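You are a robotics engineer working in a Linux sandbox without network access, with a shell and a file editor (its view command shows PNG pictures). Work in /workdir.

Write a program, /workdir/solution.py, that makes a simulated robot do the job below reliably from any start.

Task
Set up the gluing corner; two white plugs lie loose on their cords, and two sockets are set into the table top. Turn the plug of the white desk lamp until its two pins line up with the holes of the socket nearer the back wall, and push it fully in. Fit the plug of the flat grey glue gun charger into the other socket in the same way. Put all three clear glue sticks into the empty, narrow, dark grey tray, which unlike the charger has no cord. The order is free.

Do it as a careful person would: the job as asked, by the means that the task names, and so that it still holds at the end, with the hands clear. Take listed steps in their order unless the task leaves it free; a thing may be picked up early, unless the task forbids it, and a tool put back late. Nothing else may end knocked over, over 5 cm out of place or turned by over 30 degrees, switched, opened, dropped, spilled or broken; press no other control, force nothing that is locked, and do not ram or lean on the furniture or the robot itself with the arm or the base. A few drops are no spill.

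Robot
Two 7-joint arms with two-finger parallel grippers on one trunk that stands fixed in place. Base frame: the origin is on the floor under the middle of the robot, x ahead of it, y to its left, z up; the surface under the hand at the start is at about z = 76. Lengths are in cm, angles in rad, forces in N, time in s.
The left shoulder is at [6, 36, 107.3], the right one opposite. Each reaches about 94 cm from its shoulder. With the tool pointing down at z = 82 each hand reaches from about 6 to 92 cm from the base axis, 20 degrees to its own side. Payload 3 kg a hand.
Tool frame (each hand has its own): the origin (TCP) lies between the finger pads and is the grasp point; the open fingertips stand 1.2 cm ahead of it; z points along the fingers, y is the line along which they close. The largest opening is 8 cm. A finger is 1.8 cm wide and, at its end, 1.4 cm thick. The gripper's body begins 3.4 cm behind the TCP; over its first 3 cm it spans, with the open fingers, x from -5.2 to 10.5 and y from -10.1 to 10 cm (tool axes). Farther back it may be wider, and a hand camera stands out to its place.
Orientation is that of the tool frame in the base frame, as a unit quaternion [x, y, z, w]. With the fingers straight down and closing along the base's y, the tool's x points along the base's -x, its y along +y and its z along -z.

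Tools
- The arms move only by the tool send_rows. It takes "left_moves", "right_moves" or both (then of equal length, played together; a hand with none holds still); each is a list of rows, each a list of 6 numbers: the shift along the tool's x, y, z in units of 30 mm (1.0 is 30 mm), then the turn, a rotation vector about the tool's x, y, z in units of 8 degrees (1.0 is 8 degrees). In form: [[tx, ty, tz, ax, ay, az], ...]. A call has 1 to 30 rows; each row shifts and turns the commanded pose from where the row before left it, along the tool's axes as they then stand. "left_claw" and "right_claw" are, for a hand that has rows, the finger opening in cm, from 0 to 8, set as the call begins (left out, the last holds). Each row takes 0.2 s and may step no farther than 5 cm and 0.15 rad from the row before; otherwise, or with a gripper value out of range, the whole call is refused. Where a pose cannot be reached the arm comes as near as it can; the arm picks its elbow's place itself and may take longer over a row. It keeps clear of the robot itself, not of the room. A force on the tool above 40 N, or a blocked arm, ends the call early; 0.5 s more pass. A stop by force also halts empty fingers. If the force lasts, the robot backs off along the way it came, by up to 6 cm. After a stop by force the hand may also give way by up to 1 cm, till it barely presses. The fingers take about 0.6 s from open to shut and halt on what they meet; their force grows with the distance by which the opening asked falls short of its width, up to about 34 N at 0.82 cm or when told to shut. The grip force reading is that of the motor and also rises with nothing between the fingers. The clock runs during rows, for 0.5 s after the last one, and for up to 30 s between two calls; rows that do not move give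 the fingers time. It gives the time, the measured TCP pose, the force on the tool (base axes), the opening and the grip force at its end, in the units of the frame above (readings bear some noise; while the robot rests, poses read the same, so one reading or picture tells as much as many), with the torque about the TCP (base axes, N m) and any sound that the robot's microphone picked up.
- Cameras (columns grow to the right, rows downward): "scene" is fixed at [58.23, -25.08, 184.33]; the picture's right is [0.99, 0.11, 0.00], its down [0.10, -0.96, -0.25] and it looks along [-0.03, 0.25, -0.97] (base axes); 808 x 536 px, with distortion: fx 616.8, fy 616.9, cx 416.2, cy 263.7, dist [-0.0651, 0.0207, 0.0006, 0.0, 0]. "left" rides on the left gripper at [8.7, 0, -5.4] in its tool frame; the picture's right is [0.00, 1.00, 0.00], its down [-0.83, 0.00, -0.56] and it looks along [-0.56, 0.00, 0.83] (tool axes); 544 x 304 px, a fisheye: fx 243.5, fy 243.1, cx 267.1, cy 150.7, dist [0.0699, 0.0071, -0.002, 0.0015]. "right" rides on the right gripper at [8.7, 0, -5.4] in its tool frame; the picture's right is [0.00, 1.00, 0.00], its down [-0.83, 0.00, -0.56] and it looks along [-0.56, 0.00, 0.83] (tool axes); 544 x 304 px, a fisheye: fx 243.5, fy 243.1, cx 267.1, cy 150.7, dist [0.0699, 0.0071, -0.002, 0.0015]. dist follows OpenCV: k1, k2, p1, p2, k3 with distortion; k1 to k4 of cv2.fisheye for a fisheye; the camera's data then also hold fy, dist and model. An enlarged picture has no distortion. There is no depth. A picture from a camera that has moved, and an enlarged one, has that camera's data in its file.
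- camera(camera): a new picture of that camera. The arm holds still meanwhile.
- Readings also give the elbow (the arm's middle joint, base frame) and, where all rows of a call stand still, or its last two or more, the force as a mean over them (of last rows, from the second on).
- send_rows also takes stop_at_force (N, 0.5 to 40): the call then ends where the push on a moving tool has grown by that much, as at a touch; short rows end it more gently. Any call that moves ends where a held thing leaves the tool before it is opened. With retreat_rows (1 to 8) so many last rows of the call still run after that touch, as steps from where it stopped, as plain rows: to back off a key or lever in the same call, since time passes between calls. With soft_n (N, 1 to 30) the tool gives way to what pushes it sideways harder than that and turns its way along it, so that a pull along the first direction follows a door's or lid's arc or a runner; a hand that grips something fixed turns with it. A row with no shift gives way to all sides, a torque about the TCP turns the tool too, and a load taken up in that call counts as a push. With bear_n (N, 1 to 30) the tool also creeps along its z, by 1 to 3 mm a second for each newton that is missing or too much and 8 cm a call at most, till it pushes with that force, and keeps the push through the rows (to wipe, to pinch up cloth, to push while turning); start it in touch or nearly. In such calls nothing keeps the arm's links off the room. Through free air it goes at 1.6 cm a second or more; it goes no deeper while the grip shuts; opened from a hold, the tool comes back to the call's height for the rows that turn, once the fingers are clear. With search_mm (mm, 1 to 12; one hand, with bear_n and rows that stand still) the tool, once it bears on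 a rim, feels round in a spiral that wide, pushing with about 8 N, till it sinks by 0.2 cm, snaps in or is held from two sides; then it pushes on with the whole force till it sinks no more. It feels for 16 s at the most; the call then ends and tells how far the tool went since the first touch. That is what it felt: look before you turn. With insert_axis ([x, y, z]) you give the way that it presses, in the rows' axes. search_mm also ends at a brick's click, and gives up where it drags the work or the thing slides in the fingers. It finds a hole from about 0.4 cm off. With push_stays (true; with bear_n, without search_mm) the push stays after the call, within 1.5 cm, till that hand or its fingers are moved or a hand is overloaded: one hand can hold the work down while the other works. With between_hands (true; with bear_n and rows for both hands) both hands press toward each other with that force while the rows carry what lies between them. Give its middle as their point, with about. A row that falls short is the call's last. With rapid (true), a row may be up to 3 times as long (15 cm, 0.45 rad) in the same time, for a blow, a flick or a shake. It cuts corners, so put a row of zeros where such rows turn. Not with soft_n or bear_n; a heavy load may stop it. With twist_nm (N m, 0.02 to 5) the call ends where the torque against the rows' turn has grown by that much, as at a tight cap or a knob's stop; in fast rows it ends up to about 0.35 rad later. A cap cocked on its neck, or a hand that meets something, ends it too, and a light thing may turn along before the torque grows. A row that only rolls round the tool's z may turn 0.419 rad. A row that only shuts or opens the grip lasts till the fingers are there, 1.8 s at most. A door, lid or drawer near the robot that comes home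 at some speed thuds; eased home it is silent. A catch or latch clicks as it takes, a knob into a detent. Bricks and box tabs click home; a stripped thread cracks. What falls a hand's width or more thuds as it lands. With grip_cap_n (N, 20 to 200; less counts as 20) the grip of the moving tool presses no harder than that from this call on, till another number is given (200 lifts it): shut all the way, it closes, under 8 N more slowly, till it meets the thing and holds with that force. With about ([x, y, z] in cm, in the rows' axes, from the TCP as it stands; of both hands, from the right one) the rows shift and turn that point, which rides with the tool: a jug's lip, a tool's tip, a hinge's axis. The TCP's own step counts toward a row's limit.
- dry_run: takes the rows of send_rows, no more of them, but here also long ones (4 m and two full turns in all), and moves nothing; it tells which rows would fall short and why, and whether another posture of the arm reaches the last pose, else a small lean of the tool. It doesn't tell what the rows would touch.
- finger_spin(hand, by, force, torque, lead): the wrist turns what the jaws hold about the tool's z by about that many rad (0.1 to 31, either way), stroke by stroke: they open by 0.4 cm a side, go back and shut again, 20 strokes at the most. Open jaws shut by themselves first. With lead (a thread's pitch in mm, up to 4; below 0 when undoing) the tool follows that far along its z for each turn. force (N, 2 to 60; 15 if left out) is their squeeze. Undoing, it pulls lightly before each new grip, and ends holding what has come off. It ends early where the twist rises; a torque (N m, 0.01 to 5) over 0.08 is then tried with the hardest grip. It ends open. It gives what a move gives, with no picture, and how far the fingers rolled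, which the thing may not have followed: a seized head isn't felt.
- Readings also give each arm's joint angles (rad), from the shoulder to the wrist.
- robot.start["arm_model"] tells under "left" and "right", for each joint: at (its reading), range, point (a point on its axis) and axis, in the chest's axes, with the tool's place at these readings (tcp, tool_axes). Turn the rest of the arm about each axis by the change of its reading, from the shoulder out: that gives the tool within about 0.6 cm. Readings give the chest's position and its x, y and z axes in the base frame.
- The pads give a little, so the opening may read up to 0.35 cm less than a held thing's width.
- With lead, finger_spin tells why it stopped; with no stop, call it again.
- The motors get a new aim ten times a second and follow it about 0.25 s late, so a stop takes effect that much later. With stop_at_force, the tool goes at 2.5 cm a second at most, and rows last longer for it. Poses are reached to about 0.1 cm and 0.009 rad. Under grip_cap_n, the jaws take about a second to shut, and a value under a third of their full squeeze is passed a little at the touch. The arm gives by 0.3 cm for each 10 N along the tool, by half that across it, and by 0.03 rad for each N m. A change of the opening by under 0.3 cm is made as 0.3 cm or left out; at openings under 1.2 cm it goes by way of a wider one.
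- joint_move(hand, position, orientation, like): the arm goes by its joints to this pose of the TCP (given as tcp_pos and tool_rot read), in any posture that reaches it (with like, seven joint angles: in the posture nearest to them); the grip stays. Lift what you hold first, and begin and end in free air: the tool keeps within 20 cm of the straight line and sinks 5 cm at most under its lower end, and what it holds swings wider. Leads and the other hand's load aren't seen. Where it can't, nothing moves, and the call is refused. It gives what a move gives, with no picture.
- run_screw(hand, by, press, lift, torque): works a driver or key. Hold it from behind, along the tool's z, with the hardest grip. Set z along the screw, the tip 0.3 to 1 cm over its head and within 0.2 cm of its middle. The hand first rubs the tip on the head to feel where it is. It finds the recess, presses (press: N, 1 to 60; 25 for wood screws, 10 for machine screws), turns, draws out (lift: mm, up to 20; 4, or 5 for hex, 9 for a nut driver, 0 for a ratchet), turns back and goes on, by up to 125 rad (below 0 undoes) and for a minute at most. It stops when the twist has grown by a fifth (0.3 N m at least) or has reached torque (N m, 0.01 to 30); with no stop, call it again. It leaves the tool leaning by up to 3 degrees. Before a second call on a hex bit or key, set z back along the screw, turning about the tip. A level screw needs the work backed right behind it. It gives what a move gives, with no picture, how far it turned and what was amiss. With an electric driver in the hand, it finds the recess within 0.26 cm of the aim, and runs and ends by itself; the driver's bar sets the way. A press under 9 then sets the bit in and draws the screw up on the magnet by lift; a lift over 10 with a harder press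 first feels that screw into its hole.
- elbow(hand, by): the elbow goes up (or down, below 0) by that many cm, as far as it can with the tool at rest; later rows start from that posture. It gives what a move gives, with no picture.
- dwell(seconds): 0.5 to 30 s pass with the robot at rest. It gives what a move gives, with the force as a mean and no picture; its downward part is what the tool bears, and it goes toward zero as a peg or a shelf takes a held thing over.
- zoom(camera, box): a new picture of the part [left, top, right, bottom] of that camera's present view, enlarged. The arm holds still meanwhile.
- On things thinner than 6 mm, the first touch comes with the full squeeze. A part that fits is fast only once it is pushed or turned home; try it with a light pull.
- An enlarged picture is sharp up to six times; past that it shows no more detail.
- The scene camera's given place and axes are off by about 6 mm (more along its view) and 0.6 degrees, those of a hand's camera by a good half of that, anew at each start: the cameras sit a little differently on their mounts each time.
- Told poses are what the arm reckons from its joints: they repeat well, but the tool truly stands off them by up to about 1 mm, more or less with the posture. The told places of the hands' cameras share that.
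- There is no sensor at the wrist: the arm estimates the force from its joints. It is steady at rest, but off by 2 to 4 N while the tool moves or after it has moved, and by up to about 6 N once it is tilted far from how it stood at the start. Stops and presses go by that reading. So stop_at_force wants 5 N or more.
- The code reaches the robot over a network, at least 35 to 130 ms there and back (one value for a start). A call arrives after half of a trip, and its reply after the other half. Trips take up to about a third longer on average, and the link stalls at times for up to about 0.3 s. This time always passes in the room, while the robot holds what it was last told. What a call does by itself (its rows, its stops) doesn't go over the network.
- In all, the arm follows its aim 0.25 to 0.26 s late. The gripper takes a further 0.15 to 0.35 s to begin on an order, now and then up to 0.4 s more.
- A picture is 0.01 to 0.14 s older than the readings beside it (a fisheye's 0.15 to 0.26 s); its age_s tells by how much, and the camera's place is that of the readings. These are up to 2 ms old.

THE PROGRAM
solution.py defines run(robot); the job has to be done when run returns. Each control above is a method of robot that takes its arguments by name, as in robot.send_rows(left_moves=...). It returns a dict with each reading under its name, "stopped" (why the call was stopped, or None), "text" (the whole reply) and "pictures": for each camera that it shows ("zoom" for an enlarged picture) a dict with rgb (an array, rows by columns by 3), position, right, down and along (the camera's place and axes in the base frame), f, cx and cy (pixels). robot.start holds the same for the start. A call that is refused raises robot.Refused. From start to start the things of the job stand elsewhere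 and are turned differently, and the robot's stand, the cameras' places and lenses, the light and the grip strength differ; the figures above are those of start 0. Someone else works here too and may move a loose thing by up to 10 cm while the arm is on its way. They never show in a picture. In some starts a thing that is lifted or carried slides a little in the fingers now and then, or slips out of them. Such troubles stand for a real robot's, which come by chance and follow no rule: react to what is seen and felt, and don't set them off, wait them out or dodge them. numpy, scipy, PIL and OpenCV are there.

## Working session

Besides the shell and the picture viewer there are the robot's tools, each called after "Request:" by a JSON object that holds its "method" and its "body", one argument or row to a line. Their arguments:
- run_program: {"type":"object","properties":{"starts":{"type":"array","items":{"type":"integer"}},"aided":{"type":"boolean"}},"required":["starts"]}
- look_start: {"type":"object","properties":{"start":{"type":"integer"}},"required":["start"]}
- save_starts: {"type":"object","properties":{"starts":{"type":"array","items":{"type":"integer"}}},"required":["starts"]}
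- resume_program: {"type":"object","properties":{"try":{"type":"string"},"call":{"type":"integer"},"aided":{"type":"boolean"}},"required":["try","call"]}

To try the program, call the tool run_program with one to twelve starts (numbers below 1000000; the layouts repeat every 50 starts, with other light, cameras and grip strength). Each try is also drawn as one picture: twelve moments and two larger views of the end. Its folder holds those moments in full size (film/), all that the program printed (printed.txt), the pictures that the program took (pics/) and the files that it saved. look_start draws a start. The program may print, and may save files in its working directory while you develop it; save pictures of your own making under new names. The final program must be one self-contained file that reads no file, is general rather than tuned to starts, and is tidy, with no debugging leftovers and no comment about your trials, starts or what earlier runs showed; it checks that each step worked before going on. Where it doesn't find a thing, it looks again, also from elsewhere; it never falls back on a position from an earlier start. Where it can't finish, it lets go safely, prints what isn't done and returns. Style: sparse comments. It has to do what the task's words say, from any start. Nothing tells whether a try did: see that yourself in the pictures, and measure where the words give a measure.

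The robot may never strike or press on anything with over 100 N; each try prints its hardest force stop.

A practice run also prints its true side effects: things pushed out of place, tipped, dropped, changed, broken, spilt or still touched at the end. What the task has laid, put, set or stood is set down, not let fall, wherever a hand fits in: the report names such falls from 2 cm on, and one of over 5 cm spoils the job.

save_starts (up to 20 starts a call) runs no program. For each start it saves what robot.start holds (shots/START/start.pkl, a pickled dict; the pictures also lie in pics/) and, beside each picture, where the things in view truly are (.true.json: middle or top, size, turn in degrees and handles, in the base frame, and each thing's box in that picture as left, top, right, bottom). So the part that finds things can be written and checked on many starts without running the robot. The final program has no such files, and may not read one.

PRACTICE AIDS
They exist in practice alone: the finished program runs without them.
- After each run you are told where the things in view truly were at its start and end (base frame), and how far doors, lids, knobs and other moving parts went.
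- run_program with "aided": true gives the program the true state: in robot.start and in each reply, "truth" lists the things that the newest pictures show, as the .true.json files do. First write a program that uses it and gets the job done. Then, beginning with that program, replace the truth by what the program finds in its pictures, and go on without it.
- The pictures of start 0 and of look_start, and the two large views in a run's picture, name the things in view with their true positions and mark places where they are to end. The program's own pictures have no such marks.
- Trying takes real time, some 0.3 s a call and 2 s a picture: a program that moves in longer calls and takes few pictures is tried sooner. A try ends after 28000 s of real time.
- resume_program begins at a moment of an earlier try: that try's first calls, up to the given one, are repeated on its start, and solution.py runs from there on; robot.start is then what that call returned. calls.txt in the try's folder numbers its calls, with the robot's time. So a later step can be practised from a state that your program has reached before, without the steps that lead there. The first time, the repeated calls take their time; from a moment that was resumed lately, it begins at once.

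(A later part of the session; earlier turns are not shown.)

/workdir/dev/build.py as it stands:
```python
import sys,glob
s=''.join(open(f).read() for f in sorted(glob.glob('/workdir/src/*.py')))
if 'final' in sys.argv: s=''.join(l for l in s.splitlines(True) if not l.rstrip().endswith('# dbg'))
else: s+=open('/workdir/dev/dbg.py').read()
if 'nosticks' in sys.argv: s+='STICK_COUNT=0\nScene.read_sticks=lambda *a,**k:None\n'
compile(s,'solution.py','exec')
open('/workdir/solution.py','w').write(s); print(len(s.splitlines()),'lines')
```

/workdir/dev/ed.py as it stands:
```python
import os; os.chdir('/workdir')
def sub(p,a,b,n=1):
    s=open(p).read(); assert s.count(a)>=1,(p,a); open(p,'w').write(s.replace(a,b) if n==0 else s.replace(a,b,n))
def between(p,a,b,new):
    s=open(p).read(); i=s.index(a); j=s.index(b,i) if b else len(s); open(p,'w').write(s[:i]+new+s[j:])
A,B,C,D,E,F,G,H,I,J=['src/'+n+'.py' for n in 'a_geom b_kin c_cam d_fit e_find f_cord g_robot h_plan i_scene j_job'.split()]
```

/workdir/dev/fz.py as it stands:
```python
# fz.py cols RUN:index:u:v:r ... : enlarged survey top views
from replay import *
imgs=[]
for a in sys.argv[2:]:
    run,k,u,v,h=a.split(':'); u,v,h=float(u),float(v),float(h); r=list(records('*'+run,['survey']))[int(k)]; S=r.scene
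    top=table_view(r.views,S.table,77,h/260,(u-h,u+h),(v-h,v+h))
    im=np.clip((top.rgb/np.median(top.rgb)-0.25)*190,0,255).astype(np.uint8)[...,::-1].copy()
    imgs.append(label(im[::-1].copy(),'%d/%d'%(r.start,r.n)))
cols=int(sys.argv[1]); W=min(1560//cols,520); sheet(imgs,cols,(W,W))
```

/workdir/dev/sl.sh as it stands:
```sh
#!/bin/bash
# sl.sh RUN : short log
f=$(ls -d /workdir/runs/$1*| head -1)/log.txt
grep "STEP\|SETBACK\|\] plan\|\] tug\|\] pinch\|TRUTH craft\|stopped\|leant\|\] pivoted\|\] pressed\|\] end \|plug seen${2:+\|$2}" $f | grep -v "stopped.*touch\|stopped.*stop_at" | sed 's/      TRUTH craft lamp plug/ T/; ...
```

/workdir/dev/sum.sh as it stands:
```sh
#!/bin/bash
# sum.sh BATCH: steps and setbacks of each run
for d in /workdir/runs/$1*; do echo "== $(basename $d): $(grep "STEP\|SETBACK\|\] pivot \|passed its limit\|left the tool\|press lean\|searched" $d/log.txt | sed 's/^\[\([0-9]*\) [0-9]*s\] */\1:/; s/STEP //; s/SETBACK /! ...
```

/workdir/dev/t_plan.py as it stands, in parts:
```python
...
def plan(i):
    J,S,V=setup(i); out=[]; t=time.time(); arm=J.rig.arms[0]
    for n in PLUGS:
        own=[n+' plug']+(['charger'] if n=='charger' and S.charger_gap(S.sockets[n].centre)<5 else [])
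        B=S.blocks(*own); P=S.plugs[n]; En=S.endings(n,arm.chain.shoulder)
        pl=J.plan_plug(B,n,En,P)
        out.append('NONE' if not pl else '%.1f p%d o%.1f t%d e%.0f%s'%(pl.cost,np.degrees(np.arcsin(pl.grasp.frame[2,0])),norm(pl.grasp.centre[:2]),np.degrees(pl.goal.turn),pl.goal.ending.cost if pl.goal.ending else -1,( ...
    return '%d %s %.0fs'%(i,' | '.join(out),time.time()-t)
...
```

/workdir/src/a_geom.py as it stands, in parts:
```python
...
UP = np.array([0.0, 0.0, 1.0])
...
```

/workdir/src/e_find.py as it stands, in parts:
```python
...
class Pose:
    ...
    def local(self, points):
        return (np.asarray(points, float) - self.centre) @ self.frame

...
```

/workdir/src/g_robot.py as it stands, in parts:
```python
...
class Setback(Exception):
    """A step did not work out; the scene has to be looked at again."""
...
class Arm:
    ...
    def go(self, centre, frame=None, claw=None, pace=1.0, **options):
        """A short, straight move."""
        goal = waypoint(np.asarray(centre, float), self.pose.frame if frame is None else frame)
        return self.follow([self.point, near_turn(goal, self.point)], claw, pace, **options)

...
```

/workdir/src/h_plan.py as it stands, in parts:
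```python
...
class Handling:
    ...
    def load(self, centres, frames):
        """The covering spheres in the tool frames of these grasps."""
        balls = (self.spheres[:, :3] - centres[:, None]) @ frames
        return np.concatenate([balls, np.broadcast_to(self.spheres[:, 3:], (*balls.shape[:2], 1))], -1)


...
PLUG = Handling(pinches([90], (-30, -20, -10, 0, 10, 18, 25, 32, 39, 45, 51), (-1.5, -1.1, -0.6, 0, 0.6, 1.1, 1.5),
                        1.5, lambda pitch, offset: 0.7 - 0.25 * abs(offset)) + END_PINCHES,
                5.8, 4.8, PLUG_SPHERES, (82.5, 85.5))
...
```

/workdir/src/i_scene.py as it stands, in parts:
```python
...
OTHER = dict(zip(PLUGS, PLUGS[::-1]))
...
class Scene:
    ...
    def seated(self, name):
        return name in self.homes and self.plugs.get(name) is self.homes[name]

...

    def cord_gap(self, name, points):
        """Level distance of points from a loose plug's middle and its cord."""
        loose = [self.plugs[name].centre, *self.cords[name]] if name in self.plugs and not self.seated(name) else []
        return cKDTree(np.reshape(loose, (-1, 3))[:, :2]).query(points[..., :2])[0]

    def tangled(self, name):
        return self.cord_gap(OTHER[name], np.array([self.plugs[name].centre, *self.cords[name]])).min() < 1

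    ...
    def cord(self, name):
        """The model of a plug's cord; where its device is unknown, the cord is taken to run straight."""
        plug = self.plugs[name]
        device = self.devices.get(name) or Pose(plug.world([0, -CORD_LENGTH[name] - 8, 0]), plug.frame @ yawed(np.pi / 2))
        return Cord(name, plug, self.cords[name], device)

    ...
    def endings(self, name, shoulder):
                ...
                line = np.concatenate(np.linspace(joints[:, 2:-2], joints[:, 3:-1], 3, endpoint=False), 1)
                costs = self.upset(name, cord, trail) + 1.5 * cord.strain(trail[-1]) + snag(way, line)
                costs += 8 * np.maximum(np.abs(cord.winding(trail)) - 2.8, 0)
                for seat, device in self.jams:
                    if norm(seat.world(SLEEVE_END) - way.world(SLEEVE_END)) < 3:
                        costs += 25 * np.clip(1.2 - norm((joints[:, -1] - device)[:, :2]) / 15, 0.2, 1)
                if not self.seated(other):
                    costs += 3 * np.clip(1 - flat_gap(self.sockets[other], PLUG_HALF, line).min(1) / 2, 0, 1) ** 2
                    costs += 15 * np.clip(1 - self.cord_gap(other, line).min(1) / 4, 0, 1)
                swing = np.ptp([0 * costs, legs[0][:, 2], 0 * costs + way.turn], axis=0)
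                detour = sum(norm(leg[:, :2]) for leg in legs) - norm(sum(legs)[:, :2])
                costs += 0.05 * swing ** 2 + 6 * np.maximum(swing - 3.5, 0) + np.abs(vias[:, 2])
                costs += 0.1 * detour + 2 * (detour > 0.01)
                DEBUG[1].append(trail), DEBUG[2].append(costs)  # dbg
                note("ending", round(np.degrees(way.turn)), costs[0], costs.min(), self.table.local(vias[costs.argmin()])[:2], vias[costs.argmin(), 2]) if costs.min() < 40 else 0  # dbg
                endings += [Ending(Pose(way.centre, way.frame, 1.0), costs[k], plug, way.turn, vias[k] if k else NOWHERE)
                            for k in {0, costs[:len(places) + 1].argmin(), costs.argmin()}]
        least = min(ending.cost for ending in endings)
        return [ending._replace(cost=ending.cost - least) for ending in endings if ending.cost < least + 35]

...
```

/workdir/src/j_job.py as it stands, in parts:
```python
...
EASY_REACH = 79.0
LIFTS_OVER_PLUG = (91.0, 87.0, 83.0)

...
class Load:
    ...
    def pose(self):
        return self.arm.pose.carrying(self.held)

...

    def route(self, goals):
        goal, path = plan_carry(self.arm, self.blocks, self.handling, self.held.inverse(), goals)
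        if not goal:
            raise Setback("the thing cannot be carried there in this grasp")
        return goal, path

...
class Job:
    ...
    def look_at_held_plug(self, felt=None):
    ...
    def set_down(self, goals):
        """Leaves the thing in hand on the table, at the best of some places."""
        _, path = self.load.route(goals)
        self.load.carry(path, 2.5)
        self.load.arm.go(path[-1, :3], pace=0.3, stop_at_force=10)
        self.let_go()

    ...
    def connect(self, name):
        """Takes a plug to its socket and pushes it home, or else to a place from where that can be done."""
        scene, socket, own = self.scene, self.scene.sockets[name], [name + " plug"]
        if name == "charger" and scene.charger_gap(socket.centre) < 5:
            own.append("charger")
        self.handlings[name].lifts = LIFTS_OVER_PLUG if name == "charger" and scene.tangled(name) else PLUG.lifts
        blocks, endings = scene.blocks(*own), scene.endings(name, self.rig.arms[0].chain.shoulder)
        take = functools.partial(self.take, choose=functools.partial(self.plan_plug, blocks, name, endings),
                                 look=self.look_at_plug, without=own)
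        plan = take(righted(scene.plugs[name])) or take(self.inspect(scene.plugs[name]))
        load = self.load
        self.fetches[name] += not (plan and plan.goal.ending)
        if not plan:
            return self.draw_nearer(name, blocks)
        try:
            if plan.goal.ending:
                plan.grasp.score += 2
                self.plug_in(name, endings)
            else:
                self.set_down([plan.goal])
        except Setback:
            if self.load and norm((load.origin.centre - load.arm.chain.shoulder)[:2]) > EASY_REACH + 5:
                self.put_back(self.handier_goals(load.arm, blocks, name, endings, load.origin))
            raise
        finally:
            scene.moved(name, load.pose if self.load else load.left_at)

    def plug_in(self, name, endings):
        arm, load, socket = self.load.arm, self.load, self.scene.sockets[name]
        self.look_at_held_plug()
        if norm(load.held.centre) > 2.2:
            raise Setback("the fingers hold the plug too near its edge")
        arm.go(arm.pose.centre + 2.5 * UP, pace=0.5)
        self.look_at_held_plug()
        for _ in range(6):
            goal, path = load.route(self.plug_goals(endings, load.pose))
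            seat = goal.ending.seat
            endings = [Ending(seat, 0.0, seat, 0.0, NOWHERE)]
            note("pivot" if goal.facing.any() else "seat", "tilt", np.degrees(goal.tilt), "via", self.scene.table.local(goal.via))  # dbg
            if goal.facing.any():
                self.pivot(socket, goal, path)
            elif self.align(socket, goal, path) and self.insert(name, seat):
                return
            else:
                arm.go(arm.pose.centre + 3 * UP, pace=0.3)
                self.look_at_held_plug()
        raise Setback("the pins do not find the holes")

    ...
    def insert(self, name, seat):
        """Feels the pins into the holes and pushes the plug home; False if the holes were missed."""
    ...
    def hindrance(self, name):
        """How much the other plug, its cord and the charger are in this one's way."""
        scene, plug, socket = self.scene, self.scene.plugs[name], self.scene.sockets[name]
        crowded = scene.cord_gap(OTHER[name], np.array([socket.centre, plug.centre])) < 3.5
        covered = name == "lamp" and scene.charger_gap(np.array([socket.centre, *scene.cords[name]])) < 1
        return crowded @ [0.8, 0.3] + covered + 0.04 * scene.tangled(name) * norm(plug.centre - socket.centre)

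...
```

View /workdir/dev/b.png

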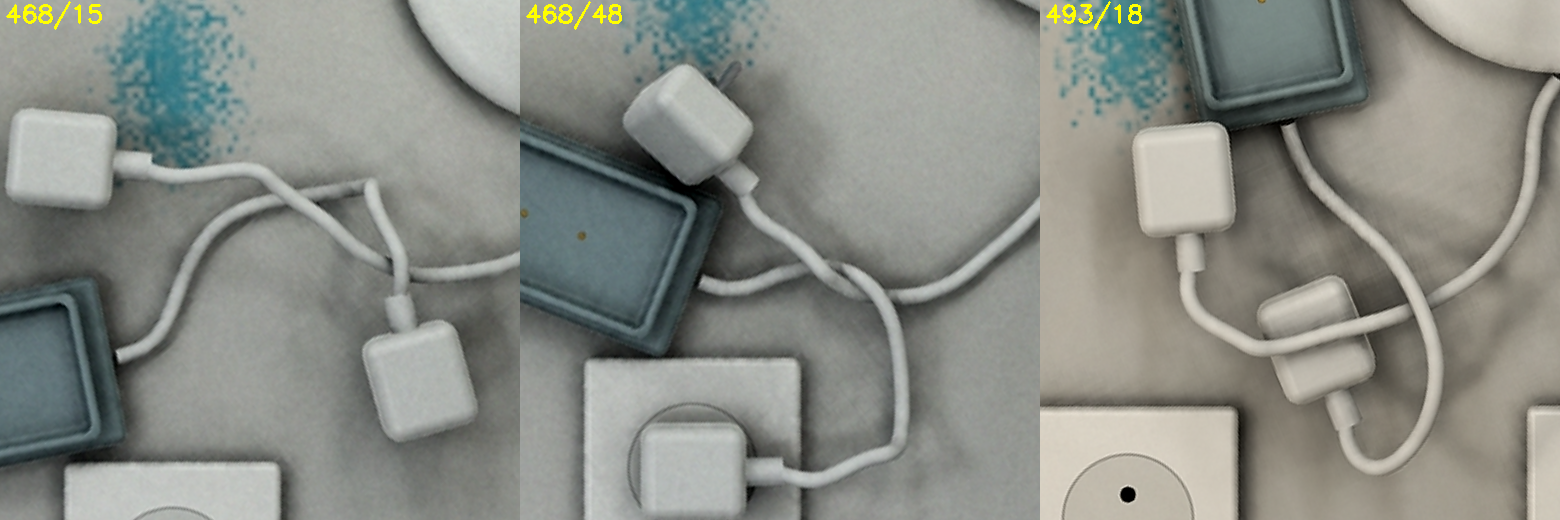

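```bash
cd /workdir && python3 - <<'E'
import sys; sys.path.insert(0,'dev')
from ed import *
between(I,'''    def cord_gap(self, name, points):''','''    def tangled(''','''    def cord_gap(self, name, points):
        """Level distance of points from a plug's middle and its cord."""
        line = [self.plugs[name].centre, *self.cords[name]] if name in self.plugs else []
        return cKDTree(np.reshape(line, (-1, 3))[:, :2]).query(points[..., :2])[0]

''')
sub(I,'''                    costs += 15 * np.clip(1 - self.cord_gap(other, line).min(1) / 4, 0, 1)
''','''                    costs += 15 * np.clip(1 - self.cord_gap(other, line).min(1) / 4, 0, 1)
                elif self.tangled(name):
                    costs += 15 * (way.local(self.sockets[other].centre)[1] > 0)
''')
sub(J,'''        crowded = scene.cord_gap(''','''        if scene.seated(OTHER[name]):
            return 0.0
        crowded = scene.cord_gap(''')
sub(J,'''LIFTS_OVER_PLUG if name == "charger" and scene.tangled(name) else''','''LIFTS_IF_TANGLED[name] if scene.tangled(name) else''')
sub(J,'''LIFTS_OVER_PLUG = (91.0, 87.0, 83.0)''','''LIFTS_IF_TANGLED = {"lamp": (85.5, 82.5), "charger": (91.0, 87.0, 83.0)}''')
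E
cat src/g_robot.py; python3 dev/build.py nosticks
```

```text
# ---------------------------------------------------------------- the robot

class Setback(Exception):
    """A step did not work out; the scene has to be looked at again."""


def waypoint(centre, frame):
    """A tool pose as six numbers: place, lean and azimuth."""
    swing, azimuth = swing_twist(frame)
    return np.concatenate([centre, swing[..., :2], azimuth[..., None]], -1)


def waypoint_frame(point):
    return from_swing_twist(point[..., 3:] * [1, 1, 0], point[..., 5])


def near_turn(point, other):
    """The same waypoint, its azimuth counted within half a turn of another's."""
    return np.r_[point[:5], other[5] + wrap(point[5] - other[5])]


def step_count(a, b, shift, turn):
    return int(np.ceil(max(norm((b - a)[..., :3]).max() / shift, norm((b - a)[..., 3:]).max() / turn)))


class Rig:
    """Passes calls on to the robot and keeps its latest readings."""

    def __init__(self, robot):
        self.robot, self.state = robot, dict(robot.start)
        self.arms = [Arm(self, "right"), Arm(self, "left")]
        self.overhead = Camera(self, "scene")

    def call(self, name, **arguments):
        try:
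            reply = getattr(self.robot, name)(**arguments)
        except self.robot.Refused as refusal:
            raise Setback(f"{name} was refused: {refusal}")
        if "clock" in reply:
            self.state = {key: value for key, value in self.state.items() if "mean" not in key}
            self.state.update(reply)
        note_call(name, arguments, reply)  # dbg
        return reply


class Camera:
    """Takes pictures and corrects them for the way the camera really sits."""

    def __init__(self, rig, name):
        self.rig, self.name = rig, name
        self.shift, self.turn = np.zeros(3), np.zeros(3)
        self.wide = View(rig.state["pictures"][name])

    def present(self):
        return self.wide.corrected(self.shift, self.turn)

    def picture(self):
        self.wide = View(self.rig.call("camera", camera=self.name)["pictures"][self.name])
        return self.present()

    def enlarge(self, low, high):
        size = self.wide.size
        extent = np.minimum(high - low, size)
        low = np.clip(low, 0, size - extent)
        box = [int(value) for value in (*low, *(low + extent))]
        reply = self.rig.call("zoom", camera=self.name, box=box)
        return View(reply["pictures"]["zoom"]).corrected(self.shift, self.turn)

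    def zoom(self, point, radius):
        view = self.present()
        middle = view.project(point)
        if not view.shows(point, -20):
            raise Setback(f"the {self.name} camera does not see the place")
        half = max(radius / norm(point - view.position) * view.focal[0] * 1.1, 45)
        half = half * np.array([1.5 if self.name == "scene" else 1, 1])
        return self.enlarge(middle - half, middle + half)

    def tiles(self, points, detail):
        """A plain picture, and enlarged ones that cover these points with pixels of about that size."""
        view = self.picture()
        px = view.project(points[view.shows(points, 0)])
        if not len(px):
            return [view]
        side = min(1, detail / view.pixel(points.mean(0))) * view.size
        low, high = px.min(0) - 4, px.max(0) + 4
        counts = np.ceil((high - low) / side).astype(int)
        side = (high - low) / counts
        corners = [low + side * at for at in np.ndindex(*counts)]
        return [view] + [self.enlarge(corner - 5, corner + side + 5) for corner in corners
                         if ((px > corner) & (px < corner + side)).all(1).any()]


class HandCamera(Camera):
    def __init__(self, arm):
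        super().__init__(arm.rig, arm.name)
        self.arm, self.calibrated = arm, False
        self.place, self.axes = arm.pose.local(self.wide.position), self.wide.axes @ arm.pose.frame

    def present(self):
        tool = self.arm.pose
        self.wide.position, self.wide.axes = tool.world(self.place), self.axes @ tool.frame.T
        return super().present()

    def calibrate(self):
        """Finds the camera's mounting error from the edges of the finger pads."""
        if self.calibrated:
            return
        tool, gap = self.arm.pose, self.arm.gap
        view = self.zoom(tool.centre, gap / 2 + 1.8)
        edge_map = EdgeMap(view, tool.centre, gap / 2 + 2.3)
        ends = np.concatenate([(PAD_EDGES + [0, gap / 2, 0]) * [1, side, 1] for side in (-1, 1)])
        share = np.linspace(0.1, 0.9, 6)[:, None, None]
        points = tool.world(ends[:, 0] + share * (ends[:, 1] - ends[:, 0])).reshape(-1, 3)
        tangents = np.tile(unit(ends[:, 1] - ends[:, 0]) @ tool.frame.T, (6, 1))

        def score(x, slack):
            shift, turn = x[:, None, :3] @ view.axes, rot(x[:, 3:] @ view.axes)
            seen_at = (points - view.position - shift) @ turn + view.position
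            doubt = norm(x[:, :3] / 0.35) ** 2 + norm(x[:, 3:] / 0.005) ** 2
            return edge_map.support(seen_at, tangents, slack).mean(1) - 0.002 * doubt

        x = np.zeros((5, 6))
        for slack, spread in ((0.2, 0.3), (0.08, 0.1), (0, 0.04)):
            x, values = climb(lambda x: score(x, slack), x, [spread] * 3 + [0.003] * 3, 9, 100)
        note("calibrate", self.name, x[0, :3], np.degrees(x[0, 3:]), values[0])  # dbg
        if values[0] > 0.4:
            self.shift, self.turn, self.calibrated = x[0, :3], x[0, 3:], True


class Arm:
    def __init__(self, rig, name):
        self.rig, self.name = rig, name
        self.side = 1 if name == "left" else -1
        self.chain = Chain(rig.state["arm_model"][name], np.array(rig.state["chest position"]))
        self.camera = HandCamera(self)
        self.first = {"position": self.reading("tcp_pos").tolist(), "orientation": self.reading("tool_rot").tolist(),
                      "like": self.joints.tolist()}

    def reading(self, key):
        return np.array(self.rig.state[f"{self.name}_{key}"], float)

    @property
    def pose(self):
        return Pose(self.reading("tcp_pos"), Rotation.from_quat(self.reading("tool_rot")).as_matrix())

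    @property
    def point(self):
        return waypoint(self.pose.centre, self.pose.frame)

    @property
    def joints(self):
        return self.reading("joint angles")

    @property
    def gap(self):
        return float(self.reading("finger_gap"))

    @property
    def force(self):
        return self.reading("mean force" if f"{self.name}_mean force" in self.rig.state else "ft_force")

    def send(self, rows, claw=None, **options):
        options[f"{self.name}_moves"] = np.asarray(rows, float).tolist()
        if claw is not None:
            options[f"{self.name}_claw"] = float(claw)
        return self.rig.call("send_rows", **options)

    def grip(self, claw):
        self.send(np.zeros((1, 6)), claw)

    def follow(self, path, claw=None, pace=1.0, **options):
        """Moves through waypoints, the first of which is the present pose; True if it got to the end."""
        points = [path[0]]
        for a, b in zip(path[:-1], path[1:]):
            if norm(b - a) > 1e-4:
                points += list(np.linspace(a, b, step_count(a, b, 4 * pace, 0.13 * pace) + 1)[1:])
        points = np.array(points + points[-1:] * (len(points) == 1))
        while len(points) > 1:
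            frames = waypoint_frame(points[:31])
            rows = np.concatenate([turned(inv(frames[:-1]), np.diff(points[:31, :3], axis=0)) / 3,
                                   np.degrees(rotvec(inv(frames[:-1]) @ frames[1:])) / 8], 1)
            reply = self.send(rows, claw, **options)
            if reply["stopped"]:
                return False
            short = re.search(r"out of reach.*?row (\d+)", reply["text"])
            points = points[max(int(short[1]), 1) if short else len(rows):].copy()
            if short:
                points[0] = near_turn(self.point, points[0])
                if step_count(points[0], points[min(1, len(points) - 1)], 4.9, 0.145) > 1:
                    return False
        return True

    def go(self, centre, frame=None, claw=None, pace=1.0, **options):
        """A short, straight move."""
        goal = waypoint(np.asarray(centre, float), self.pose.frame if frame is None else frame)
        return self.follow([self.point, near_turn(goal, self.point)], claw, pace, **options)

    def unwind(self):
        """Goes back to the arm's first posture, by its joints once the hand is near there."""
        path = np.tile(self.point, (4, 1))
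        path[1:, 2], path[2:, :2], path[3, 2] = max(path[0, 2], TRANSIT_Z + 3), self.first["position"][:2], 104
        self.follow(path)
        self.rig.call("joint_move", hand=self.name, **self.first)

    def nudge(self, shift, **options):
        """Shifts the commanded pose, which under load is not the measured one, and rests there."""
        count = int(norm(shift) / 0.3) + 1
        row = np.r_[shift @ self.pose.frame / 3 / count, 0, 0, 0]
        return self.send([row] * count + [np.zeros(6)] * 2, **options)


2663 lines
```

Request:
{"method": "run_program", "body": {
  "starts": [538,518],
  "aided": true
}}

```text
start 538: the program ran to its end; ended at 146 s after 88 calls; force stops 0; side effects: gun dock tipped; picture: runs/046_start538/film.png
truly, at the start (base frame, cm): glue gun charger plug middle [84.0, -14.4, 78.1], turned 97.0 degrees; socket middle [74.7, -25.7, 75.8], turned -129.0 degrees; craft lamp plug middle [86.9, -6.8, 78.1], turned 37.0 degrees; socket middle [90.0, -37.9, 75.8], turned -129.0 degrees; hot glue stick middle [65.7, 24.1, 76.3], turned -175.0 degrees; glue stick tray top [62.8, 9.6, 76.2], turned 51.0 degrees; hot glue stick middle [52.7, -11.5, 76.3], turned 10.0 degrees; hot glue stick middle [53.5, 28.9, 76.3], turned -158.0 degrees; glue stick tray middle [62.8, 9.6, 76.9], turned 51.0 degrees; polishing cloth middle [50.3, -52.5, 88.3], its own corners [[48.5, -34.3, 88.3], [32.6, -53.5, 88.3], [51.9, -69.8, 88.3], [67.8, -50.6, 88.4]], 100% lying open; spray paint button middle [74.4, -54.9, 104.4], slid to -0.0 (shut 0.0, open 0.2); silver spray paint middle [74.4, -54.9, 95.8], turned -129.0 degrees; spray bottle trigger middle [67.2, -62.4, 110.5], turned to -0.0 degrees (shut 0.0, open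 20.0); spray bottle middle [64.9, -65.2, 101.5], turned -129.0 degrees; silicone glue mat middle [88.5, 17.8, 76.1], turned -126.0 degrees; glue gun switch middle [87.9, 50.2, 89.1], slid to 0.0 (shut 0.0, open 0.7)
truly, at the end (base frame, cm): glue gun charger plug middle [74.7, -25.7, 77.2], turned -128.0 degrees; socket middle [74.7, -25.7, 75.8], turned -129.0 degrees; craft lamp plug middle [89.9, -37.8, 77.2], turned 51.0 degrees; socket middle [90.0, -37.9, 75.8], turned -129.0 degrees; hot glue stick middle [65.7, 24.1, 76.3], turned -175.0 degrees; glue stick tray top [62.8, 9.6, 76.2], turned 51.0 degrees; hot glue stick middle [52.7, -11.5, 76.3], turned 10.0 degrees; hot glue stick middle [53.5, 28.9, 76.3], turned -158.0 degrees; polishing cloth middle [50.3, -52.5, 88.3], its own corners [[48.5, -34.3, 88.3], [32.6, -53.5, 88.3], [51.9, -69.8, 88.3], [67.8, -50.6, 88.4]], 100% lying open; spray bottle trigger middle [67.2, -62.4, 110.5], turned to -0.0 degrees (shut 0.0, open 20.0); spray paint button middle [74.4, -54.9, 104.4], slid to -0.0 (shut 0.0, open 0.2); spray bottle middle [64.9, -65.2, 101.5], turned -129.0 degrees; silver spray paint middle [74.4, -54.9, 95.8], turned -129.0 degrees; glue gun charger cord middle [70.1, -17.5, 78.0]
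truly, parts that move: spray paint button slides from 0 (shut) to 2 (open) mm: -0 at the start, -0 to -0 on the way, -0 at the end; spray bottle trigger turns from 0 (shut) to 20 (open) degrees: -0 at the start, -0 to -0 on the way, -0 at the end; glue gun switch slides from 0 (shut) to 7 (open) mm: 0 at the start, 0 to 0 on the way, 0 at the end; top craft chest drawer slides from 0 (shut) to 343 (open) mm: 0 at the start, 0 to 0 on the way, 0 at the end; lamp key slides from 0 (shut) to 2 (open) mm: -0 at the start, -0 to -0 on the way, -0 at the end

start 518: the program ran to its end; ended at 439 s after 218 calls; force stops 2, the hardest at 67 N; side effects: none; picture: runs/046_start518/film.png
truly, at the start (base frame, cm): glue gun charger plug middle [84.7, -25.9, 78.1], turned 154.0 degrees; socket middle [72.7, -25.3, 75.8], turned -132.0 degrees; craft lamp plug middle [80.2, -10.6, 78.1], turned 43.0 degrees; socket middle [87.3, -38.3, 75.8], turned -132.0 degrees; hot glue stick middle [60.5, 19.8, 76.3], turned 35.0 degrees; glue stick tray top [64.9, 10.9, 76.2], turned 72.0 degrees; hot glue stick middle [50.4, 5.7, 76.3], turned -71.0 degrees; hot glue stick middle [61.3, 31.6, 76.3], turned -16.0 degrees; thread spool middle [48.6, -78.1, 98.6], turned 28.0 degrees; acrylic ice crystal middle [42.3, -85.3, 104.5], turned 5.0 degrees; thread spool middle [42.1, -85.4, 98.6], turned 68.0 degrees; thread spool middle [48.6, -78.1, 91.3], turned -132.0 degrees; third left findings cabinet drawer middle [50.7, -80.0, 98.2], slid to 0.0 (shut 0.0, open 12.5); second second findings cabinet drawer middle [44.3, -87.2, 105.5], slid to 0.0 (shut 0.0, open 12.5); thread spool middle [42.1, -85.4, 91.3], turned -92.0 degrees; third second findings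 cabinet drawer middle [44.3, -87.2, 98.2], slid to 0.0 (shut 0.0, open 12.5)
truly, at the end (base frame, cm): glue gun charger plug middle [72.7, -25.3, 77.3], turned 48.0 degrees; socket middle [72.7, -25.3, 75.8], turned -132.0 degrees; craft lamp plug middle [87.3, -38.3, 77.2], turned -132.0 degrees; socket middle [87.3, -38.3, 75.8], turned -132.0 degrees; hot glue stick middle [60.5, 19.8, 76.3], turned 35.0 degrees; glue stick tray top [64.9, 10.9, 76.2], turned 72.0 degrees; hot glue stick middle [50.4, 5.7, 76.3], turned -71.0 degrees; hot glue stick middle [61.3, 31.6, 76.3], turned -16.0 degrees; polishing cloth middle [46.9, -50.7, 88.3], its own corners [[46.1, -32.4, 88.3], [29.1, -50.7, 88.3], [47.5, -68.1, 88.3], [64.4, -49.7, 88.4]], 100% lying open; spray bottle middle [60.7, -64.2, 101.5], turned -132.0 degrees; acrylic ice crystal middle [48.5, -78.1, 104.5], turned -168.0 degrees; spray paint button middle [70.8, -54.5, 104.4], slid to -0.0 (shut 0.0, open 0.2); thread spool middle [48.6, -78.1, 98.6], turned 28.0 degrees; silver spray paint middle [70.8, -54.5, 95.8], turned -132.0 degrees; second left findings cabinet drawer middle [50.7, -80.0, 105.5], slid to 0.0 (shut 0.0, open 12.5); acrylic ice crystal middle [51.3, -80.5, 104.5], turned 167.0 degrees
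truly, parts that move: third left findings cabinet drawer slides from 0 (shut) to 125 (open) mm: 0 at the start, 0 to 0 on the way, 0 at the end; second second findings cabinet drawer slides from 0 (shut) to 125 (open) mm: 0 at the start, 0 to 0 on the way, 0 at the end; third second findings cabinet drawer slides from 0 (shut) to 125 (open) mm: 0 at the start, 0 to 0 on the way, 0 at the end; spray paint button slides from 0 (shut) to 2 (open) mm: -0 at the start, -0 to -0 on the way, -0 at the end; top craft chest drawer slides from 0 (shut) to 343 (open) mm: 0 at the start, 0 to 0 on the way, 0 at the end; glue gun trigger slides from 0 (shut) to 8 (open) mm: -0 at the start, -0 to -0 on the way, -0 at the end; lamp key slides from 0 (shut) to 2 (open) mm: -0 at the start, -0 to -0 on the way, -0 at the end; second left findings cabinet drawer slides from 0 (shut) to 125 (open) mm: 0 at the start, 0 to 0 on the way, 0 at the end
Setback (charger): the cord cannot be reached
Setback (charger): the thing slipped or was held back
Setback (lamp): the plug is not where it was
Setback (lamp): the plug is not squarely in the fingers
```

```bash
cd /workdir && bash dev/sum.sh 046; bash dev/sl.sh 046_start538 "ending\|carry cost" | grep -v " T err\| Tc err\|plug seen\|changed by" | head -24; cd dev; python3 fz.py 4 046_start538:0:-20:16:24 046_start538:1:-20:16:24 046_start538:2:-20:16:24 046_start518:1:-14:10:19 046_start518:3:-14:10:19 046_start518:4:-14:10:19 046_start518:6:-14:10:19 046_start518:-1:-14:10:19
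```

```text
== 046_start518: 16:charger 43:press 66:!the cord cannot be reached 73:charger 80:53N 82:67N 82:!the thing slipped or was held back 93:lamp 112:lamp 114:!the plug is not where it was 122:lamp 129:!the plug is not squarely in the fingers 140:lamp 181:charger 
== 046_start538: 16:charger 51:lamp 
[16] STEP charger
[16] ending -45 13.84 10.23 [-38.50 0.00] 2.00
[16] ending 315 53.57 34.88 [-19.50 13.00] -2.00
[16] ending 135 7.16 4.86 [-19.39 7.26] 1.00
[16] plan 0.88 grasp [0.00 0.00 0.70] -10.00 skew 0.00 goal [-19.50 0.00 1.20] turn 135.25
[18] plan 0.48 grasp [0.00 0.00 0.70] -10.00 skew 0.00 goal [-19.50 0.00 1.20] turn 135.18
[24] carry cost 0.00 0.36 turn 135.17
[41] end 1.82 [8.67 1.94 3.77] True
[51] STEP lamp
[51] ending 7 3.24 3.24 [-11.14 10.54] 0.00
[51] ending 187 2.34 2.34 [-11.14 10.54] 0.00
[51] plan 6.00 grasp [0.00 0.60 0.55] 32.00 skew 11.00 goal [0.00 0.00 1.20] turn 7.30
[53] plan 6.66 grasp [0.00 0.00 0.70] 39.00 skew 11.00 goal [0.00 0.00 1.20] turn 7.10
[59] carry cost 0.90 1.08 turn -3.16
[77] end 1.93 [7.84 1.12 8.13] True
```

View /workdir/dev/a.png

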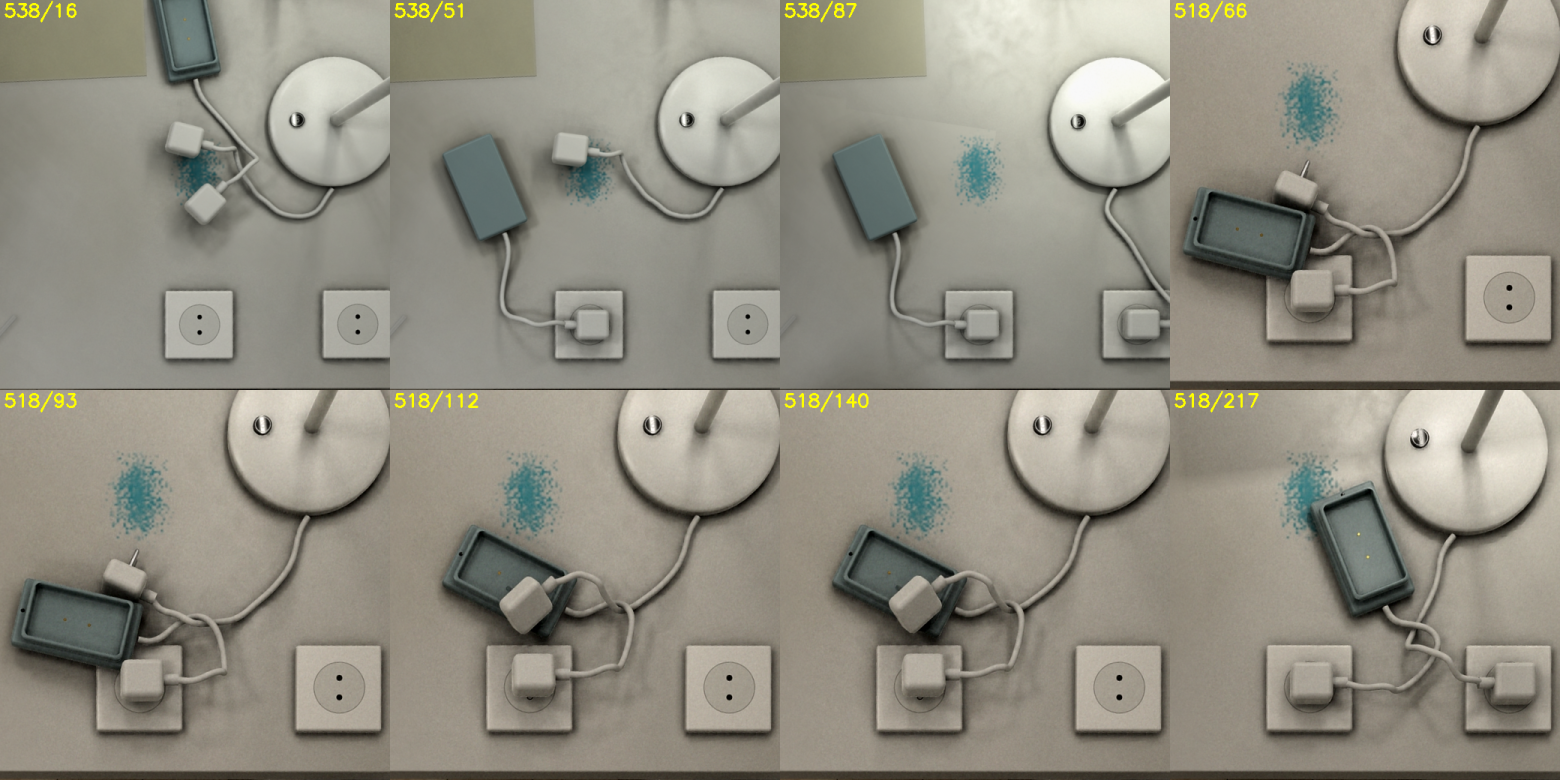

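```bash
cd /workdir && grep -n "" runs/046_start518/log.txt | sed -n '/\[3[0-9] /,/\[93 /p' | grep -v "lamps\|boxes\|changed by\|travel\|sticks" | cut -d: -f2- | cut -c1-150 | head -64
```

```text
[30 53s] held [0.25 0.00 0.64] was [0.29 0.01 0.65] [-0.23 -0.21 -0.28] 0.43
[30 53s]       TRUTH glue gun charger plug err [-0.05 0.01 0.02] z 80.50 yaw err -0.60 tilt 0.27 true 0
[33 58s] touch -0.19 [0.92 -0.85 -0.01]
[34 60s]    stopped: stopped in row 2 (right hand): it sank and bears again, or is held from two sides; the commanded pose is now t
[34 60s]    text: the right tool went since the first touch: [0.0, -0.05, -0.57]
[34 60s] search 0.68 [-1.19 0.22 5.94]
[35 62s] push 79.99 [-2.58 -0.08 9.00] False
[36 63s] push 79.99 [-5.77 -1.06 16.61] False
[37 64s] push 79.98 [-5.12 -1.84 22.89] False
[38 66s] push 79.96 [-4.33 -2.56 29.29] False
[39 67s] push 79.96 [-5.73 -2.99 33.18] False
[40 69s] eased 79.99 [8.32 1.24 -0.99]
[41 69s] held [0.32 0.03 0.62] was [0.25 0.00 0.64] [-0.15 1.50 -0.04] 0.36
[41 69s]       TRUTH glue gun charger plug err [0.02 0.09 0.06] z 78.30 yaw err -0.24 tilt 2.38 true 2
[41 69s] end 0.69 [8.32 1.24 -0.99] False
[43 72s] press lean -6.00
[48 80s] press touch [-0.00 -0.05 1.19] [-1.07 0.68 0.84]
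[49 82s] push 81.74 [-1.30 -0.37 7.09] False
[50 83s] push 81.74 [-2.06 -0.22 13.77] False
[51 84s] push 81.71 [-2.77 -2.01 20.32] False
[52 86s] push 81.70 [-4.24 -3.51 27.23] False
[53 87s] push 81.69 [-2.73 -3.04 31.58] False
[54 88s] push 81.69 [-2.03 -1.96 33.03] False
[55 91s] eased 81.82 [1.22 1.29 2.68]
[55 91s] pressed [-0.26 -0.10 1.24] False
[58 93s] press seen [-0.26 -0.02 1.15] 0.32
[58 93s]       TRUTH glue gun charger plug err [-0.01 -0.05 0.00] z 78.30 yaw err 0.24 tilt 0.00 true 4
[66 97s] plugs (((-19.00 0.00) 0.88 -8.70 1.90 21.50 17.50) ((-21.00 9.00) 0.69 -11.70 -13.00 21.00 18.50) ((-14.00 3.00) 0.61 -19.80 -15.30 20.50 15.
[66 97s]       TRUTH glue gun charger plug err [0.29 -0.04 -0.61] z 78.30 yaw err 0.61 tilt 0.00 true 4
[66 97s]       TRUTH craft lamp plug err [-1.30 -0.78 0.55] z 77.80 yaw err -11.10 tilt 17.35 true 90
[66 97s] strand [[3.20 0.61] [4.68 0.41]]
[66 97s] SETBACK the cord cannot be reached
[73 97s] plugs (((-19.00 -0.00) 0.88 -7.80 1.30 21.50 17.50) ((-21.00 9.00) 0.70 -7.20 -13.80 21.00 19.50) ((-14.00 3.00) 0.61 -21.40 -18.20 18.50 16.
[73 97s]       TRUTH glue gun charger plug err [0.28 -0.05 -0.56] z 78.30 yaw err 0.60 tilt 0.00 true 4
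[73 97s]       TRUTH craft lamp plug err [-1.30 -0.78 0.52] z 77.80 yaw err -11.08 tilt 16.65 true 90
[73 97s] STEP charger
[73 97s] ending 180 34.83 10.11 [-32.50 0.00] -1.00
[73 97s] ending -180 30.12 12.08 [-38.50 -0.00] 0.00
[73 97s] plan right 0.85 grasp [0.00 0.00 0.70] 0.00 skew 0.00 goal [-19.50 -0.00 1.20] turn 179.77
[75 146s] plug seen [-0.29 0.02 0.57] 0.31 0.00
[75 146s]       TRUTH glue gun charger plug err [-0.02 -0.03 0.01] z 78.30 yaw err 0.26 tilt 0.00 true 4
[75 146s] plan right 0.49 grasp [0.00 0.00 0.70] 0.00 skew 0.00 goal [-19.50 -0.00 1.20] turn 180.11
[79 154s] held [0.05 0.02 0.68] was [0.02 0.02 0.66] [-4.23 0.28 0.06] 0.36
[79 154s]       TRUTH glue gun charger plug err [0.01 0.04 -0.00] z 78.30 yaw err 0.19 tilt 4.24 true 5
[80 156s]    stopped: stopped in row 2 (right hand): the force on the tool passed its limit at 53 N (the readings are from after the
[81 156s] held [-0.00 0.03 0.75] was [0.05 0.02 0.68] [0.72 -0.32 0.18] 0.35
[81 156s]       TRUTH glue gun charger plug err [0.02 0.04 0.00] z 78.30 yaw err 0.12 tilt 3.70 true 4
[81 156s] carry cost 0.00 0.46 turn 180.24
[81 156s] seat tilt 0.00 via [-32.50 0.00 -77.90]
[82 158s]    stopped: stopped in row 2 (right hand): the force on the tool passed its limit at 67 N (the readings are from after the
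[82 158s] SETBACK the thing slipped or was held back
```

```bash
cd /workdir && python3 - <<'E'
import sys; sys.path.insert(0,'dev')
from ed import *
sub(J,'''LIFTS_IF_TANGLED = {"lamp": (85.5, 82.5), "charger": (91.0, 87.0, 83.0)}
''','')
sub(J,'''self.handlings[name].lifts = LIFTS_IF_TANGLED[name] if scene.tangled(name) else PLUG.lifts''','''self.handlings[name].lifts = (86.0, 82.5) if scene.tangled(name) else PLUG.lifts''')
sub(J,'''    def route(self, goals):''','''    def lift(self):
        if not self.arm.go(self.arm.pose.centre + 2.5 * UP, pace=0.3, stop_at_force=30):
            raise Setback("the thing is stuck")

    def route(self, goals):''')
sub(J,'''        arm.go(arm.pose.centre + 2.5 * UP, pace=0.5)
        self.look_at_held_plug()''','''        load.lift()
        self.look_at_held_plug()''')
sub(J,'''            else:
                self.set_down([plan.goal])
        except''','''            else:
                load.lift()
                self.set_down([plan.goal])
        except''')
E
python3 dev/build.py nosticks
```

```text
2667 lines
```

Request:
{"method": "run_program", "body": {
  "starts": [588,543],
  "aided": true
}}

```text
start 588: the program ran to its end; ended at 277 s after 141 calls; force stops 5, the hardest at 56 N; side effects: gun dock tipped; task lamp tipped; gun dock on the floor; gun dock plug on the floor; picture: runs/047_start588/film.png
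truly, at the start (base frame, cm): glue gun charger plug middle [84.0, -14.4, 78.1], turned 97.0 degrees; socket middle [74.7, -25.7, 75.8], turned -129.0 degrees; craft lamp plug middle [86.9, -6.8, 78.1], turned 37.0 degrees; socket middle [90.0, -37.8, 75.8], turned -129.0 degrees; hot glue stick middle [65.7, 24.1, 76.3], turned -175.0 degrees; glue stick tray top [62.8, 9.6, 76.2], turned 51.0 degrees; hot glue stick middle [52.7, -11.4, 76.3], turned 10.0 degrees; hot glue stick middle [53.5, 28.9, 76.3], turned -158.0 degrees; polishing cloth middle [50.4, -52.5, 88.3], its own corners [[48.5, -34.3, 88.3], [32.6, -53.5, 88.3], [51.9, -69.8, 88.3], [67.8, -50.5, 88.4]], 100% lying open; silver spray paint middle [74.5, -54.9, 95.8], turned -129.0 degrees; glue stick tray middle [62.8, 9.6, 76.9], turned 51.0 degrees; spray bottle middle [65.0, -65.2, 101.5], turned -129.0 degrees; silicone glue mat middle [88.5, 17.8, 76.1], turned -126.0 degrees; craft lamp cord middle [91.9, -17.4, 77.3]; glue gun trigger middle [86.7, 48.7, 83.6], slid to -0.0 (shut 0.0, open 0.8); glue gun charger cord middle [91.8, -10.0, 77.8]
truly, at the end (base frame, cm): socket middle [74.7, -25.7, 75.8], turned -129.0 degrees; craft lamp plug middle [67.3, -37.6, 68.3], turned -32.0 degrees; socket middle [90.0, -37.8, 75.8], turned -129.0 degrees; hot glue stick middle [65.7, 24.1, 76.3], turned -175.0 degrees; glue stick tray top [62.8, 9.6, 76.2], turned 51.0 degrees; hot glue stick middle [52.7, -11.4, 76.3], turned 10.0 degrees; hot glue stick middle [53.5, 28.9, 76.3], turned -158.0 degrees; lamp key middle [70.0, -34.5, 80.6], slid to -0.0 (shut 0.0, open 0.2); craft lamp middle [86.2, -25.9, 77.6], turned -56.0 degrees; craft lamp cord middle [70.4, -40.4, 79.4]; silver spray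 paint middle [74.5, -54.9, 95.8], turned -129.0 degrees; lamp arm middle [90.0, 4.7, 78.7], turned to -40.5 degrees (shut -60.0, open 60.0); polishing cloth middle [50.3, -52.5, 88.3], its own corners [[48.5, -34.4, 88.3], [32.6, -53.6, 88.3], [52.0, -69.8, 88.3], [67.7, -50.5, 88.4]], 100% lying open; glue stick tray middle [62.8, 9.6, 76.9], turned 51.0 degrees
truly, parts that move: glue gun trigger slides from 0 (shut) to 8 (open) mm: -0 at the start, -0 to -0 on the way, -0 at the end; lamp key slides from 0 (shut) to 2 (open) mm: -0 at the start, -0 to -0 on the way, -0 at the end; top craft chest drawer slides from 0 (shut) to 343 (open) mm: 0 at the start, 0 to 0 on the way, 0 at the end; lamp arm turns from -60 (shut) to 60 (open) degrees: -59.7 at the start, -59.7 to -40.5 on the way, -40.5 at the end
Setback (lamp): the thing slipped or was held back
Setback (lamp): the thing slipped or was held back
Not done: the lamp's plug is not in its socket
Not done: the charger's plug is not in its socket

start 543: the program ran to its end; ended at 307 s after 169 calls; force stops 0; side effects: none; picture: runs/047_start543/film.png
truly, at the start (base frame, cm): glue gun charger plug middle [83.9, -17.1, 78.1], turned 15.0 degrees; socket middle [76.0, -23.4, 75.8], turned -96.0 degrees; craft lamp plug middle [79.7, -10.5, 78.1], turned -1.0 degrees; socket middle [95.4, -25.6, 75.8], turned -96.0 degrees; hot glue stick middle [36.6, 29.9, 76.3], turned 62.0 degrees; glue stick tray top [45.1, -3.0, 76.2], turned 14.0 degrees; hot glue stick middle [48.6, -24.3, 76.3], turned 84.0 degrees; hot glue stick middle [33.5, 4.4, 76.3], turned -103.0 degrees; lamp arm middle [92.0, 21.7, 117.2], turned to -60.0 degrees (shut -60.0, open 60.0); silicone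 glue mat middle [64.6, 20.7, 76.1], turned -94.0 degrees; glue gun charger middle [83.2, -3.0, 77.0], turned -85.0 degrees; glue stick tray middle [45.1, -3.0, 76.9], turned 14.0 degrees; plain butterfly candle holder middle [94.0, 19.8, 81.4], turned -104.0 degrees; lamp key middle [90.4, 0.1, 78.0], slid to -0.0 (shut 0.0, open 0.2); polishing cloth middle [69.6, -59.1, 88.3], its own corners [[58.3, -44.6, 88.3], [55.1, -69.4, 88.3], [80.1, -72.9, 88.3], [83.3, -48.2, 88.4]], 100% lying open; craft lamp middle [95.2, -0.4, 95.9], turned -96.0 degrees
truly, at the end (base frame, cm): glue gun charger plug middle [76.0, -23.4, 77.2], turned 83.0 degrees; socket middle [76.0, -23.4, 75.8], turned -96.0 degrees; craft lamp plug middle [95.4, -25.6, 77.2], turned 84.0 degrees; socket middle [95.4, -25.6, 75.8], turned -96.0 degrees; hot glue stick middle [36.6, 29.9, 76.3], turned 62.0 degrees; glue stick tray top [45.1, -3.0, 76.2], turned 14.0 degrees; hot glue stick middle [48.6, -24.3, 76.3], turned 84.0 degrees; hot glue stick middle [33.5, 4.4, 76.3], turned -103.0 degrees; glue gun trigger middle [46.7, 46.0, 83.6], slid to -0.0 (shut 0.0, open 0.8); cordless glue gun middle [46.4, 44.1, 82.4], turned -96.0 degrees; polishing cloth middle [69.6, -59.1, 88.3], its own corners [[58.3, -44.6, 88.3], [55.1, -69.4, 88.3], [80.1, -72.9, 88.3], [83.3, -48.2, 88.4]], 100% lying open; three-stone rhinestone strip middle [63.0, 60.8, 76.1], turned -150.0 degrees; jewelled butterfly candle holder middle [69.7, 55.1, 77.8], turned 148.0 degrees; four-stone rhinestone strip middle [65.8, 63.3, 76.1], turned 99.0 degrees; four-stone rhinestone strip middle [66.4, 63.6, 76.1], turned 101.0 degrees; four-stone rhinestone strip middle [66.9, 63.7, 76.1], turned 99.0 degrees
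truly, parts that move: lamp arm turns from -60 (shut) to 60 (open) degrees: -60 at the start, -60 to -60 on the way, -60 at the end; lamp key slides from 0 (shut) to 2 (open) mm: -0 at the start, -0 to -0 on the way, -0 at the end; spray paint button slides from 0 (shut) to 2 (open) mm: -0 at the start, -0 to -0 on the way, -0 at the end; glue gun trigger slides from 0 (shut) to 8 (open) mm: -0 at the start, -0 to -0 on the way, -0 at the end
Setback (charger): the fingers came down on something
```

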